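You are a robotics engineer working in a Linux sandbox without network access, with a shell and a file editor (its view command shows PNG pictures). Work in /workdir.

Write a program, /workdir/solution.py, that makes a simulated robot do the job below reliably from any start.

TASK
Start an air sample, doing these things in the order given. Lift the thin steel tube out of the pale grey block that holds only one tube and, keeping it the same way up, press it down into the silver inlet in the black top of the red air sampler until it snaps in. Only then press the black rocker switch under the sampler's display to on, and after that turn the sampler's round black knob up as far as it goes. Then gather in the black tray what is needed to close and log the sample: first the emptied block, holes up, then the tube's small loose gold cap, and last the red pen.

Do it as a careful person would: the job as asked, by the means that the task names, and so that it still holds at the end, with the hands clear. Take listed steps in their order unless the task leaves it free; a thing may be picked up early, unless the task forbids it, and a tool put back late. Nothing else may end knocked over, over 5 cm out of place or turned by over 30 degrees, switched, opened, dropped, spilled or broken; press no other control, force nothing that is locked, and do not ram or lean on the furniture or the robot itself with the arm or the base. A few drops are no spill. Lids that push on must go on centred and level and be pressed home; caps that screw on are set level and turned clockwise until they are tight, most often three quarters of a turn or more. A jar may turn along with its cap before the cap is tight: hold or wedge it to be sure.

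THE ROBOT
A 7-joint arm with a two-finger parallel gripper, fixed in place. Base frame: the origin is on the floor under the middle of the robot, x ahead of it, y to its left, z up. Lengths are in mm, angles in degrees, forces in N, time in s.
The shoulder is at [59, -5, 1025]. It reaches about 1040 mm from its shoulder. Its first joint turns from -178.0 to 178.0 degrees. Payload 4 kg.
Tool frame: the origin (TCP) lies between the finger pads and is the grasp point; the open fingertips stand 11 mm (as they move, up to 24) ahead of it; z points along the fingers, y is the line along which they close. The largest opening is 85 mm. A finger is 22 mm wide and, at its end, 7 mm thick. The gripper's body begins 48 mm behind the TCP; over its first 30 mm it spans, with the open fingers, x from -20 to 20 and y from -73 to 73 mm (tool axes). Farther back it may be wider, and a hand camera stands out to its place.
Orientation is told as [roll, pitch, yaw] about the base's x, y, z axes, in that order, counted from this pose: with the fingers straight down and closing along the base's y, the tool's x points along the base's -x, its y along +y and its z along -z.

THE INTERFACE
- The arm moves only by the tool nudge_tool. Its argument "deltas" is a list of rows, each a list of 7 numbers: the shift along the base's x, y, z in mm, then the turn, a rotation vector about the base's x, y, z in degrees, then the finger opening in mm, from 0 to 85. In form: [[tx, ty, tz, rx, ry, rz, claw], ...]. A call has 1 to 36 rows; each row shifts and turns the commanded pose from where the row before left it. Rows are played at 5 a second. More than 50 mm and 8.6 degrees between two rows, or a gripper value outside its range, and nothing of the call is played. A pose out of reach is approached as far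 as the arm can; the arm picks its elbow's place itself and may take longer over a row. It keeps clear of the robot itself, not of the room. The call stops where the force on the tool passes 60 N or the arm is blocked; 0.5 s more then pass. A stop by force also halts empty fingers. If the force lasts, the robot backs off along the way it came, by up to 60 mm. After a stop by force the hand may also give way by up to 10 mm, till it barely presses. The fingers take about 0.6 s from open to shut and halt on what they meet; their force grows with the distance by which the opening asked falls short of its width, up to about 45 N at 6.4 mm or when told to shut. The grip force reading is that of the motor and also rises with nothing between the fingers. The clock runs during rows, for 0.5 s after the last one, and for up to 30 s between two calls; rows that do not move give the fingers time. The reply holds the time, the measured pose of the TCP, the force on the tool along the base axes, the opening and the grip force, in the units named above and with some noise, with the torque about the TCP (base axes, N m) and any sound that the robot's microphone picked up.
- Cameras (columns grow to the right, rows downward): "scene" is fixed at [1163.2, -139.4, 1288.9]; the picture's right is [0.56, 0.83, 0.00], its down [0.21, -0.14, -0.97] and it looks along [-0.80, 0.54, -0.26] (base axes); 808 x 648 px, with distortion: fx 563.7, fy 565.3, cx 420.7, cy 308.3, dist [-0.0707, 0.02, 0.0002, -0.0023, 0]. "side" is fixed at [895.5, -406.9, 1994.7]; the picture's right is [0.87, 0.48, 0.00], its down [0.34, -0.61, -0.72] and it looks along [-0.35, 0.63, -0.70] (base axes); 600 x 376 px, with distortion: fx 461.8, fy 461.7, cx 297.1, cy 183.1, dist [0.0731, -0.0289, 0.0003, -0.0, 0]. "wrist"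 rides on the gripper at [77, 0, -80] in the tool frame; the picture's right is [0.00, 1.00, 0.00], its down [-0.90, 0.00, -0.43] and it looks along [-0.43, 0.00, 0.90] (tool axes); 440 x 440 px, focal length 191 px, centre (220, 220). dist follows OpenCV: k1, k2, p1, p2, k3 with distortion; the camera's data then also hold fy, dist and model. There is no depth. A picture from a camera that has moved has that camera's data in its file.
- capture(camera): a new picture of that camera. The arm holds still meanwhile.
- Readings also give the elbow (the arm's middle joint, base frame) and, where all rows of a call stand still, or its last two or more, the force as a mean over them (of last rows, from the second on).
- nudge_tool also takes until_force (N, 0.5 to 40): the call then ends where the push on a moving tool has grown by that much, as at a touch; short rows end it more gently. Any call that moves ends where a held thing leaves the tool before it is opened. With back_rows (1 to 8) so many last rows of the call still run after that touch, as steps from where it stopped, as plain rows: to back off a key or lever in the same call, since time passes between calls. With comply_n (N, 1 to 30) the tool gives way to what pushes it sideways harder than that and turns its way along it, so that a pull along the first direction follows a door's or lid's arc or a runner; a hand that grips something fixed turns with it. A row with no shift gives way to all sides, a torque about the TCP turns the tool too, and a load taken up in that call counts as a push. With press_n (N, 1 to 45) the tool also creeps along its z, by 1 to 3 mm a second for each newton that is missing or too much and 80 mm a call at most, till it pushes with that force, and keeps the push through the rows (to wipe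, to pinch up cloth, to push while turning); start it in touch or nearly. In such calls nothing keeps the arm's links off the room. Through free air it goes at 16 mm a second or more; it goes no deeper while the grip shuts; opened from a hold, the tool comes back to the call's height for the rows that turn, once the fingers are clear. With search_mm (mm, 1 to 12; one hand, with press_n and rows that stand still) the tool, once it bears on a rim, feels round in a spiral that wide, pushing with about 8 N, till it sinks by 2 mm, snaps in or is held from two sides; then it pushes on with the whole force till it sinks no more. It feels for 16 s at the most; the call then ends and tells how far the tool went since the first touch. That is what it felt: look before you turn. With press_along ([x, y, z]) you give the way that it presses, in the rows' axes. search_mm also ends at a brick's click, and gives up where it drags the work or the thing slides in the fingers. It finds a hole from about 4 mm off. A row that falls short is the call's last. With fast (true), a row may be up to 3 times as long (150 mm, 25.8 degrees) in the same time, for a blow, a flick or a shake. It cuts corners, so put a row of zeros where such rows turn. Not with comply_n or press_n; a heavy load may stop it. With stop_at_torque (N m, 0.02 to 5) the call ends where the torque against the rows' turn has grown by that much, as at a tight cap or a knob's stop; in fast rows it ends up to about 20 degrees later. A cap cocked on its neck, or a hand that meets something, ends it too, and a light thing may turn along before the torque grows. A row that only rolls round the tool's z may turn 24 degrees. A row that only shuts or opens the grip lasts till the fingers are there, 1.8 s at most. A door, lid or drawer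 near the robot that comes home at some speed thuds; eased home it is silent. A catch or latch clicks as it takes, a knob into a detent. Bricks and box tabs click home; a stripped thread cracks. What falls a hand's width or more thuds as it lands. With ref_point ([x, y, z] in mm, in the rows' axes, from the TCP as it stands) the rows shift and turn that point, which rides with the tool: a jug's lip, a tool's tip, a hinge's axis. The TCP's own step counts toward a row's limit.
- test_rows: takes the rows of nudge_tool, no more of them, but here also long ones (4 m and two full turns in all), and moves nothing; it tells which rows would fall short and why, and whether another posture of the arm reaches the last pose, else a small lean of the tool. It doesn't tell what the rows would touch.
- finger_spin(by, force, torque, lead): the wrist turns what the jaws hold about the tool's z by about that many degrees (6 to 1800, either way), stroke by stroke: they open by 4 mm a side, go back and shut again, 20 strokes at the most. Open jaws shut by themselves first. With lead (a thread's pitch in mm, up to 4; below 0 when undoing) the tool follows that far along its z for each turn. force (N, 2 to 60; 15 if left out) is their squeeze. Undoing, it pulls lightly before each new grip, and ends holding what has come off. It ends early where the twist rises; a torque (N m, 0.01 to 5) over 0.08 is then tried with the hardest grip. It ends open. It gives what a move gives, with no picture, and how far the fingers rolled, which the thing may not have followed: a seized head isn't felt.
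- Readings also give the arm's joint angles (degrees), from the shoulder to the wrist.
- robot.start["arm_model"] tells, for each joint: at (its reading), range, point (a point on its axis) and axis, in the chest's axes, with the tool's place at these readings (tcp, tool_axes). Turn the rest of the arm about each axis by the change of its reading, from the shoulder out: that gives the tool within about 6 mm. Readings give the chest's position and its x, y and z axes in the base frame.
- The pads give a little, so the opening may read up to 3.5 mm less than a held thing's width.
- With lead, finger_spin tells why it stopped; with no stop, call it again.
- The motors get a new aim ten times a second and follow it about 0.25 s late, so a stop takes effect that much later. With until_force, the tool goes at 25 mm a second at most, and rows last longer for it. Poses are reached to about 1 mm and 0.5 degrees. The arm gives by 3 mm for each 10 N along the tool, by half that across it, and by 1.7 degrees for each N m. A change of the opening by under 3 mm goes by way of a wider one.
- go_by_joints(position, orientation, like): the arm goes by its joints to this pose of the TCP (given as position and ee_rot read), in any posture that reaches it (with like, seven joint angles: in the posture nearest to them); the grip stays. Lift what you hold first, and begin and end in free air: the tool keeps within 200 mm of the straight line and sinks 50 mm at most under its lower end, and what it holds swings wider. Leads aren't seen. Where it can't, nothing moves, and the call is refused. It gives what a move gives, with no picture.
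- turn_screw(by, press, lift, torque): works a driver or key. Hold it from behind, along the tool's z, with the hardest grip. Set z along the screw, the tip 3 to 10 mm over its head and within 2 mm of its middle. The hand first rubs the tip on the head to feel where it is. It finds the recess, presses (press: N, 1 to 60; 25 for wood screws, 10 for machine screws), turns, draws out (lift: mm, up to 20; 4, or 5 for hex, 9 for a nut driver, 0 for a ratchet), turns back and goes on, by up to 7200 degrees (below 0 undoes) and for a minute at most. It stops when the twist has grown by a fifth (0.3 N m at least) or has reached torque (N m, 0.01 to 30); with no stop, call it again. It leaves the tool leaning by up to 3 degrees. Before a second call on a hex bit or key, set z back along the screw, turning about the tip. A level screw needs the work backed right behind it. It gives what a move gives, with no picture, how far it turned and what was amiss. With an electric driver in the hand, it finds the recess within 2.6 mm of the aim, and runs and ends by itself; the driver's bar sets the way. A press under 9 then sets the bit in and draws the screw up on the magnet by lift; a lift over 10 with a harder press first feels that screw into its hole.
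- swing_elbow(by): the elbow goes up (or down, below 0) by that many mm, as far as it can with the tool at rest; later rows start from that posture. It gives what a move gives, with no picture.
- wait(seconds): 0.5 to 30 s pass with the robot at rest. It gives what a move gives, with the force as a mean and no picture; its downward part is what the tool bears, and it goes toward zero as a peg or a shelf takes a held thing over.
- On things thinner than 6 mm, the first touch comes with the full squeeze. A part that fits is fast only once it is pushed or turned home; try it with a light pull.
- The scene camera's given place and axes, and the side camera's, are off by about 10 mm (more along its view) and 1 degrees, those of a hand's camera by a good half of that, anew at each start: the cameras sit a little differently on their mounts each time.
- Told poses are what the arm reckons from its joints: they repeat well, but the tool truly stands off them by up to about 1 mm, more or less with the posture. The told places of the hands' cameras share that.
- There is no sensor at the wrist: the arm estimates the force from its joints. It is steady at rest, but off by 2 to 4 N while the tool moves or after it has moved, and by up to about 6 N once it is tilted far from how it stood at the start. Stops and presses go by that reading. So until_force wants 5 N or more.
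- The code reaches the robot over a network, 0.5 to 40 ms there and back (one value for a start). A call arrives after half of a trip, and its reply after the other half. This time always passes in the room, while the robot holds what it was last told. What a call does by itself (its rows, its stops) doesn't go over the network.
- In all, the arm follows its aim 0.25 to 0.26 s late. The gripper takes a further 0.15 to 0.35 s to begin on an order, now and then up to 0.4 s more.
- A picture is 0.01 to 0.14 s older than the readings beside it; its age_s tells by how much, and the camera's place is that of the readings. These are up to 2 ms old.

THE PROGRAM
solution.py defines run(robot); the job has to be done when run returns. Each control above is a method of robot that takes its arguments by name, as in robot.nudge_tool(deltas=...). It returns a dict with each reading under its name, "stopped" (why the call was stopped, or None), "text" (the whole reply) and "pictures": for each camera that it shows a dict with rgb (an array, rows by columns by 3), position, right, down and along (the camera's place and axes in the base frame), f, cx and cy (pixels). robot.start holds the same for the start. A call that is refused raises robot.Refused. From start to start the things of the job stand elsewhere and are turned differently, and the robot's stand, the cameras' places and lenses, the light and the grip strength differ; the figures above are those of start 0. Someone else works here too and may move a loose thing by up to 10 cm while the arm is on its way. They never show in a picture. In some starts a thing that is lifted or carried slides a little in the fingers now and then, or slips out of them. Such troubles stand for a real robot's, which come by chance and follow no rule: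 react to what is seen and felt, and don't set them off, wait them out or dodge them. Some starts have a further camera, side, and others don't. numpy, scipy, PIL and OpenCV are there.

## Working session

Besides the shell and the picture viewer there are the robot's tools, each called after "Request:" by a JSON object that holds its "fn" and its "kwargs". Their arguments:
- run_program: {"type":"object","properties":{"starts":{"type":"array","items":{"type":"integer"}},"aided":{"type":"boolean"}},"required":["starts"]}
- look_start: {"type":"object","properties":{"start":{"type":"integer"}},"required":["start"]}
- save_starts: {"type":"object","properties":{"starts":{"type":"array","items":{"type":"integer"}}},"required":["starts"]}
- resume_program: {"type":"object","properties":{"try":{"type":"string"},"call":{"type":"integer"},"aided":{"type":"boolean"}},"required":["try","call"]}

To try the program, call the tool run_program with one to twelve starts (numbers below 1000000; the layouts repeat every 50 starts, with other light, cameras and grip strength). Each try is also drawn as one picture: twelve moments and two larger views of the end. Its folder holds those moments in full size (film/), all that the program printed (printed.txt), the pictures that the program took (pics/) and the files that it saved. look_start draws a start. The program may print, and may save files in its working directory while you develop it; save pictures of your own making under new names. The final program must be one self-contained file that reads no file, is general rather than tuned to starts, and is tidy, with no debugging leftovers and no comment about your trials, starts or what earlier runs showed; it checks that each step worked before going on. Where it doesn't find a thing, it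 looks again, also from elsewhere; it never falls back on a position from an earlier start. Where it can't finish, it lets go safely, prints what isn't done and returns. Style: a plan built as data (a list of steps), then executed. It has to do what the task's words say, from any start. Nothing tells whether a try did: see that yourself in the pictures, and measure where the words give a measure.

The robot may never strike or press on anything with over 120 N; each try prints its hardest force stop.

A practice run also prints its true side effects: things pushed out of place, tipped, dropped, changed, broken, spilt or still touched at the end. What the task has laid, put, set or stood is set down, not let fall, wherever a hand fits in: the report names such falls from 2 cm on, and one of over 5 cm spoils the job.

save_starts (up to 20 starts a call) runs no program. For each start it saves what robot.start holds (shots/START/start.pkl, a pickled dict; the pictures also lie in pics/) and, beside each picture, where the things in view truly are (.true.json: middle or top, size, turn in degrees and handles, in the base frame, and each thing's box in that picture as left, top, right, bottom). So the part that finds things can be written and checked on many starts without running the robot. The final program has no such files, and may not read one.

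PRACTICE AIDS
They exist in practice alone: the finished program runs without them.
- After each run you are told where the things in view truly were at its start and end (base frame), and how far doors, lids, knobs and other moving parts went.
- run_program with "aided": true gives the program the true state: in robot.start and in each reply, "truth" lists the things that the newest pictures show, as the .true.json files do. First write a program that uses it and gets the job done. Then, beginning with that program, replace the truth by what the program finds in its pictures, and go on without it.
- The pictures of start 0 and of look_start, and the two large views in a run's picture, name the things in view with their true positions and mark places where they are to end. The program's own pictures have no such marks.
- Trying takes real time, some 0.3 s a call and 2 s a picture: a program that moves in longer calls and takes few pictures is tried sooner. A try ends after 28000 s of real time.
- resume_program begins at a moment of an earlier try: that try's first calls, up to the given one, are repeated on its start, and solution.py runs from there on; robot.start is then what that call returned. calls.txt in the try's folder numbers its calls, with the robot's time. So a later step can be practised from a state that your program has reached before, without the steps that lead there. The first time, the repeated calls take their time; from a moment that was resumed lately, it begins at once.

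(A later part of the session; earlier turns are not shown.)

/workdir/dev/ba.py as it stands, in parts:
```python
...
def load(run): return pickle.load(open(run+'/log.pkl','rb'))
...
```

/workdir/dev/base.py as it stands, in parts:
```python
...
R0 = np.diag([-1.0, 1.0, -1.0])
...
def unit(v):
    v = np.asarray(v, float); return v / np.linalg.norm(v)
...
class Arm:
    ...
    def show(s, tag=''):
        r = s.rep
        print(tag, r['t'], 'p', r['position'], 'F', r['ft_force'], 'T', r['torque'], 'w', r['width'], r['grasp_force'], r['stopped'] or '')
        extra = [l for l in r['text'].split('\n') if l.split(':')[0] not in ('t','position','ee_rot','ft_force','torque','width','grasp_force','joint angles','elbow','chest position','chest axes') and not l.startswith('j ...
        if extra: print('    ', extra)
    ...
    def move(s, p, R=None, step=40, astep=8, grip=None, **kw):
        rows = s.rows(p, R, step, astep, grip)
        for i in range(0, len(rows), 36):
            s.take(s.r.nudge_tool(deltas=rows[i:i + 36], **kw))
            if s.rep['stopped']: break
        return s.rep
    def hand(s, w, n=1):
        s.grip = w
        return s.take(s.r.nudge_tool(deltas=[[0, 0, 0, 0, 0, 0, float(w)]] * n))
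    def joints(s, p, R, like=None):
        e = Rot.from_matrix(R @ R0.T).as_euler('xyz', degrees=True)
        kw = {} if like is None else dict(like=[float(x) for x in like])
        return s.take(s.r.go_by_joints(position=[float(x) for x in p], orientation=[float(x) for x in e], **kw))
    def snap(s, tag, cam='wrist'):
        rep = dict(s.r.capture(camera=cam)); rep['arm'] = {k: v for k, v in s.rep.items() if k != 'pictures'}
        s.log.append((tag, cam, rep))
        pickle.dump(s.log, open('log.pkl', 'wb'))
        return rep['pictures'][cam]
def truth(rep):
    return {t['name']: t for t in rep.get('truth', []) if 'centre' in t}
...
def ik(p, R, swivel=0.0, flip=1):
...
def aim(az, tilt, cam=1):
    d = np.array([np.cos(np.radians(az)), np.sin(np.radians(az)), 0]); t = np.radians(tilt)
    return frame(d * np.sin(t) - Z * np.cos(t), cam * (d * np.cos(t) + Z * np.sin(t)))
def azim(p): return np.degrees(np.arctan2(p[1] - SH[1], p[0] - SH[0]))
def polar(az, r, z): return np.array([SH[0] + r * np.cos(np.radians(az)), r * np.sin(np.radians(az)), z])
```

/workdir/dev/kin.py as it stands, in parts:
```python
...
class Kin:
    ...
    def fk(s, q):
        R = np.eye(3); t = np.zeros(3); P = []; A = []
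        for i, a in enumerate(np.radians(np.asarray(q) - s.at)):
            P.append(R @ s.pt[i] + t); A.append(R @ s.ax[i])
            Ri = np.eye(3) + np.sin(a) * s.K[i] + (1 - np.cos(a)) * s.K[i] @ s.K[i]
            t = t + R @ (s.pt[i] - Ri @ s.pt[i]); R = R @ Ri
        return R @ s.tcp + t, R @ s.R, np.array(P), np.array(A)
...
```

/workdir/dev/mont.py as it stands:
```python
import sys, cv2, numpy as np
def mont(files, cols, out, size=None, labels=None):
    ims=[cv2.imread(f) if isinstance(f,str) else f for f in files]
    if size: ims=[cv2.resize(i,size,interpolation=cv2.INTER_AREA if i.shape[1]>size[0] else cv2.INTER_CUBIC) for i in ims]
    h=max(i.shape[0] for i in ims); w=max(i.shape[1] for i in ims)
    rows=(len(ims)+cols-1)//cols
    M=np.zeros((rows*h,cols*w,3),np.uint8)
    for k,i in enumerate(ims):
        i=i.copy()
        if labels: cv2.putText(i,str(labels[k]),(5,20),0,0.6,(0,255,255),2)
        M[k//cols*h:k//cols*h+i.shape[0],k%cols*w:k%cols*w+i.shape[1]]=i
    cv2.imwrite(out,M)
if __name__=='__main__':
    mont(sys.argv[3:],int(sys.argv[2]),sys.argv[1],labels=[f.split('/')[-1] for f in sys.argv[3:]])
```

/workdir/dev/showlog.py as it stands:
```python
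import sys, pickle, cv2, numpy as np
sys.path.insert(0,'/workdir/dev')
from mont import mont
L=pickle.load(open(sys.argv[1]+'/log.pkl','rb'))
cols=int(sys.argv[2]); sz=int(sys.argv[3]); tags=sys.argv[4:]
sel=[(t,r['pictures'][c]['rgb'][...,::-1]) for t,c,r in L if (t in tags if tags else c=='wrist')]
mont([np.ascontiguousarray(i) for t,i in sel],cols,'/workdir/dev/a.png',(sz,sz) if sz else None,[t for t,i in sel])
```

```bash
cd /workdir && cat runs/006_start25/printed.txt | cut -c1-420; python3 dev/showlog.py runs/006_start25 4 0 l0 l1 l2 l3
```

```text
look 12.6 p [510.4, 143.4, 951.3] F [0.2, -2.0, 0.9] T [0.34, 0.13, 0.31] w 85.1 0.1 
     ['mean force: [-0.05, -2.29, 1.02]']
[  10.1   14.   -21.3  128.5   87.2   21.9 -106. ]
look 14.9 p [530.7, 184.9, 930.2] F [-2.1, -2.0, 1.7] T [0.49, 0.08, 0.39] w 85.1 0.1 
     ['mean force: [-1.83, -2.64, 1.81]']
[  33.2   33.7  -19.8  105.6   67.4   63.8 -131. ]
look 18.4 p [535.6, 102.1, 930.6] F [0.6, 0.0, 0.5] T [0.07, 0.14, 0.05] w 85.1 0.1 
     ['mean force: [0.54, 0.24, 0.73]']
[ -51.7   36.5  -61.5  125.6  173.7   -1.4 -125.5]
look 20.9 p [524.2, 143.4, 906.8] F [-0.6, -5.1, 2.5] T [0.54, 0.34, 0.55] w 85.1 0.0 
     ['mean force: [-0.48, -4.92, 2.37]']
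[  -4.7   40.1  -50.8  141.5  131.    67.8 -147. ]
touch 28.9 p [445.9, 259.2, 876.2] F [-0.7, -2.2, 2.9] T [0.34, -0.13, 0.14] w 0.0 21.2 stopped in row 13: the force on the tool changed by as much as was asked; the commanded pose now lies on the row's line, as far along as the tool got
     ["stopped in row 13: the force on the tool changed by as much as was asked; the commanded pose now lies on the row's line, as far along as the tool got"]
wait 30.4 p [446.0, 259.3, 876.2] F [0.2, -1.9, 2.5] T [0.31, 0.02, 0.16] w 0.0 21.5 
     ['mean force: [0.0, -2.01, 2.47]']
up 31.1 p [445.4, 259.0, 906.7] F [-0.8, 0.5, 1.4] T [-0.01, -0.17, -0.09] w 0.0 22.2 
touch 37.7 p [446.0, 259.6, 863.5] F [0.2, -1.0, 4.6] T [0.12, -0.06, -0.02] w 85.1 0.5 stopped in row 19: the force on the tool changed by as much as was asked; the commanded pose now lies on the row's line, as far along as the tool got
     ["stopped in row 19: the force on the tool changed by as much as was asked; the commanded pose now lies on the row's line, as far along as the tool got"]
wait 39.2 p [446.0, 259.8, 863.5] F [0.1, -0.7, 4.0] T [0.1, -0.06, -0.01] w 85.1 0.2 
     ['mean force: [0.09, -0.73, 4.22]']
up 40.1 p [446.5, 259.8, 893.7] F [-0.3, -1.5, 0.0] T [0.21, -0.08, -0.07] w 85.1 0.1 
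{'stopped': None, 'text': 'would fall short: row 2 (row 2: joint 4 at its end (1 is at the shoulder); short by 721.0 mm and 0.0 degrees; no clear posture reaches the last pose from here)', 'would fall short': 'row 2 (row 2: joint 4 at its end (1 is at the shoulder); short by 721.0 mm and 0.0 degrees; no clear posture reaches the last pose from here)', 'truth': [{'name': 'air sampler', 'centre': [656.0, 150.0, 1025.0]
{'stopped': None, 'text': 'every row is in reach', 'every row is in reach': '', 'truth': [{'name': 'air sampler', 'centre': [656.0, 150.0, 1025.0], 'size': [198.0, 169.0, 346.0], 'yaw': 93.0, 'tilt': 0, 'foot_top_z': [852.0, 1198.0]}, {'name': 'sampler switch', 'centre': [749.0, 105.0, 1026.0], 'moves': 'turns', 'axis': [0.05, -1.0, 0.0], 'pivot': [747.0, 105.0, 1026.0], 'now': -11.0, 'shut_open': [-11.0, 11.0]}, {'n
```

View /workdir/dev/a.png

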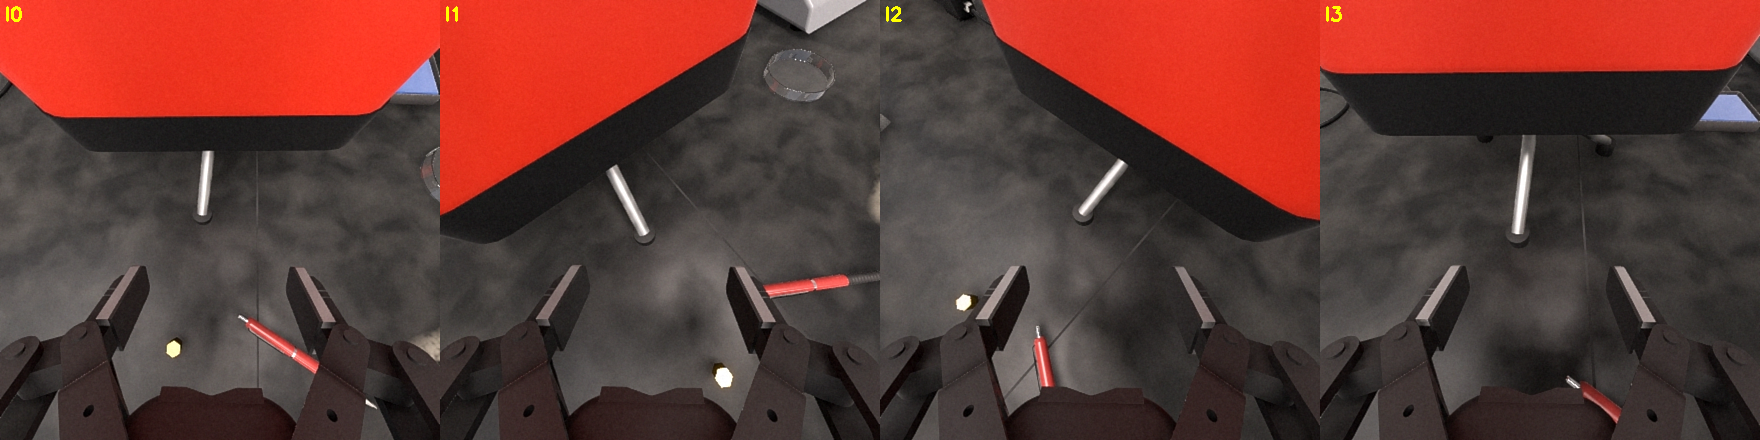

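```bash
cd /workdir && cat > dev/t6.py <<'E'
exec(open('dev/vis0.py').read())
sys.path.insert(0,'dev'); import ba
from kin import Kin
def sim(k,q,p1,R1,W,gain=0):
    q=np.array(q,float); p0,R0,_,_=k.fk(q); w=Rotation.from_matrix(R1@R0.T).as_rotvec()
    for s in np.linspace(0,1,60)[1:]:
        pt=p0+(p1-p0)*s; Rt=Rotation.from_rotvec(w*s).as_matrix()@R0
        for it in range(2):
            p,R,P,A=k.fk(q); J=np.vstack([np.cross(A,p-P).T/1000,A.T]); e=np.r_[(pt-p)/1000,Rotation.from_matrix(Rt@R.T).as_rotvec()]
            JW=J*W; q+=np.degrees(JW.T@np.linalg.solve(JW@J.T+1e-5*np.eye(6),e))
    return q
for run,st,pairs in (('runs/004_start0',0,[('ov10','ov45'),('ov45','ov80'),('ov80','top0'),('top0','top1'),('b0','b1'),('b1','b2'),('c0','c1'),('c1','p0'),('p0','t0'),('t0','f0'),('f0','f1'),('f1','f2')]),('runs/006_start25',25,[('h','l0'),('l0','l1'),('l1','l2'),('l2','l3')])):
    k=Kin(pickle.load(open(f'shots/{st}/start.pkl','rb'))); A={t:r['arm'] for t,c,r in ba.load(run)}
    for a,b in pairs:
        p1,R1,_,_=k.fk(A[b]['joint angles']); q=sim(k,A[a]['joint angles'],p1,R1,np.ones(7)); print(a,b,np.array(A[b]['joint angles']),q-A[b]['joint angles'])
E
python3 dev/t6.py
```

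```text
ov10 ov45 [ 22.8 -15.9 -13.2  96.3 -14.5  45.2  12.7] [-0.01 -0.   -0.01 -0.   -0.01  0.    0.01]
ov45 ov80 [ 43.9 -17.3 -22.1  96.1 -21.5  46.7  18.7] [-3.99 -0.47 -2.15 -0.05 -2.63  0.7   2.24]
ov80 top0 [51.8 29.8 -3.7 62.5  3.9 12.3 -2.3] [ 0.02 -0.    0.03  0.   -0.07 -0.    0.05]
top0 top1 [53.8 30.9 -0.6 71.3  4.1  2.7 -4. ] [ 0.01 -0.    0.02  0.   -0.15 -0.    0.14]
b0 b1 [ 61.7  33.7 -10.7  80.9  10.3  35.9  -7.4] [ 0.06 -0.01  0.09  0.   -0.1  -0.01  0.07]
b1 b2 [ 77.   37.7  11.6 140.6   2.9 -68.   -7.7] [ 0.06  0.    0.08  0.    0.02 -0.   -0.05]
c0 c1 [ 55.8  39.7 -13.7  80.2   9.9  61.4  -7.3] [ 0.05 -0.01  0.09  0.   -0.07 -0.01  0.05]
c1 p0 [ 35.8  24.2 -14.9  95.4   6.9  61.4  10.7] [ 0.21 -0.03  0.31  0.01 -0.15 -0.01  0.14]
p0 t0 [20.8 37.2 -1.5 52.7  0.6 90.1 -2.3] [ 0.09 -0.01  0.22  0.01 -0.13 -0.    0.08]
t0 f0 [ 12.2  18.5 -33.6 101.4 -22.3  23.8  45.7] [ 0.12 -0.03  0.17  0.   -0.17  0.02  0.14]
f0 f1 [ -6.5  62.1 -72.9 106.1 -12.1 -21.   70.7] [ 0.2  -0.65  0.83  0.    1.85  0.2  -2.45]
f1 f2 [  2.3  58.6 -72.3 114.5 -14.9 -35.7  66.5] [-0.22  0.71 -0.85 -0.01 -0.93 -0.28  1.59]
h l0 [  10.1   14.   -21.3  128.5   87.2   21.9 -106. ] [ 4.63 -0.53  5.53  0.15 -0.54 -1.56  0.26]
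l0 l1 [  33.2   33.7  -19.8  105.6   67.4   63.8 -131. ] [-0.2   0.05 -0.3  -0.01  0.11  0.15 -0.07]
l1 l2 [ -51.7   36.5  -61.5  125.6  173.7   -1.4 -125.5] [ -0.19   0.24  -0.39   0.01  14.42   0.02 -14.35]
l2 l3 [  -4.7   40.1  -50.8  141.5  131.    67.8 -147. ] [ 1.37 -1.15  2.3   0.04  0.59 -1.45 -1.33]
```

```bash
cd /workdir && cat > dev/t7.py <<'E'
exec(open('dev/vis0.py').read())
def ray(i,cam,uv):
    pic=pickle.load(open(f'shots/{i}/start.pkl','rb'))['pictures'][cam]
    K=np.array([[pic['f'],0,pic['cx']],[0,pic['fy'],pic['cy']],[0,0,1]])
    x=cv2.undistortPoints(np.array([[uv]],float),K,pic['dist'])[0,0]
    return pic['position'],unit(np.array([pic['right'],pic['down'],pic['along']]).T@np.r_[x,1])
def tri(obs):
    A=np.zeros((3,3)); b=np.zeros(3)
    for o,d in [ray(*x) for x in obs]: Q=np.eye(3)-np.outer(d,d); A+=Q; b+=Q@o
    return np.linalg.solve(A,b)
print('base',tri([(0,'scene',(217,396)),(22,'scene',(266,357)),(25,'scene',(645,468)),(1,'scene',(696,455)),(4,'scene',(615,537))]))
print('collar',tri([(0,'scene',(191,87)),(25,'scene',(665,153)),(4,'scene',(643,162)),(3,'scene',(699,88))]))
print('head',tri([(22,'scene',(88,340)),(25,'scene',(649,84)),(4,'scene',(624,86)),(2,'side',(78,70))]))
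print('head corners',[tri([(25,'scene',a),(4,'scene',b)]) for a,b in (((613,93),(573,93)),((686,72),(678,64)))])
print('shelf corner',tri([(1,'scene',(192,136)),(3,'scene',(178,131)),(25,'scene',(215,199))]), 'cap 1/3/25 differ')
for i,c,uv,z in ((25,'scene',(215,201),None),):
    pass
print('shelf25',tri([(25,'scene',(215,200)),(38,'scene',(738,249))]), tri([(25,'scene',(107,206)),(32,'scene',(107,206))]))
print('balance25',tri([(25,'scene',(243,247)),(38,'scene',(725,481))]),tri([(25,'scene',(243,247)),(38,'scene',(672,355))]))
E
python3 dev/t7.py
cat > dev/e4.py <<'E'
def run(robot):
    a = Arm(robot); T = truth(robot.start)
    a.move(polar(azim(a.p), 310, 1140))
    p, R = polar(-5, 330, 1280), aim(-5, 32)
    a.joints(p, R, ik(p, R)); print(a.q, a.rep['t'])
    for az in (-5, 35, 70):
        a.move(polar(az, 330, 1280), aim(az, 32)); a.hand(85); a.snap('ov%d' % az); T.update(truth(a.log[-1][2])); print(a.q)
    S = np.array(T['air sampler']['centre']); B = np.array(T['tube block']['centre'])
    C = np.array(T['tube cap']['centre']); P = np.array(T['pen']['centre']); Y = np.array(T['black tray']['centre'])
    az = azim(S); R = aim(az, 70); d = unit(R[:, 2] * [1, 1, 0]); top = np.array([S[0], S[1], 1300])
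    a.move(top - d * 200, R); a.hand(85); a.snap('s0'); print(a.q)
    a.move(top - d * 100 + R[:, 1] * 60 - Z * 20, R); a.hand(85); a.snap('s1'); print(a.q)
    a.move(polar(az, 380, 1250), aim(az, 40))
    az = azim(B); R = aim(az, 50)
    a.move(polar(az, 380, 1200), aim(az, 40))
    a.move(B + Z * 15 - R[:, 2] * 150, R); a.hand(85); a.snap('b0'); print(a.q); a.show()
    for tag, Q, dist in (('c0', C, 130), ('p0', P, 150), ('t0', Y, 200)):
        R = aim(azim(Q), 25)
        a.move(Q - R[:, 2] * dist - R[:, 0] * 30, R); a.hand(85); a.snap(tag); print(a.q); a.show()
E
cat dev/base.py dev/e4.py > solution.py
```

```text
base [-58.36 168.12 745.99]
collar [ -56.86  149.14 1409.49]
head [ -12.69  176.88 1530.27]
head corners [array([  73.85,  201.64, 1517.7 ]), array([ -98.59,  142.38, 1561.25])]
shelf corner [ 767.66  502.31 1317.89] cap 1/3/25 differ
shelf25 [ 845.65 -245.42 1284.6 ] [ 926.03  508.22 1334.33]
balance25 [ 805.49 -432.   1147.36] [ 793.59 -273.86 1171.21]
```

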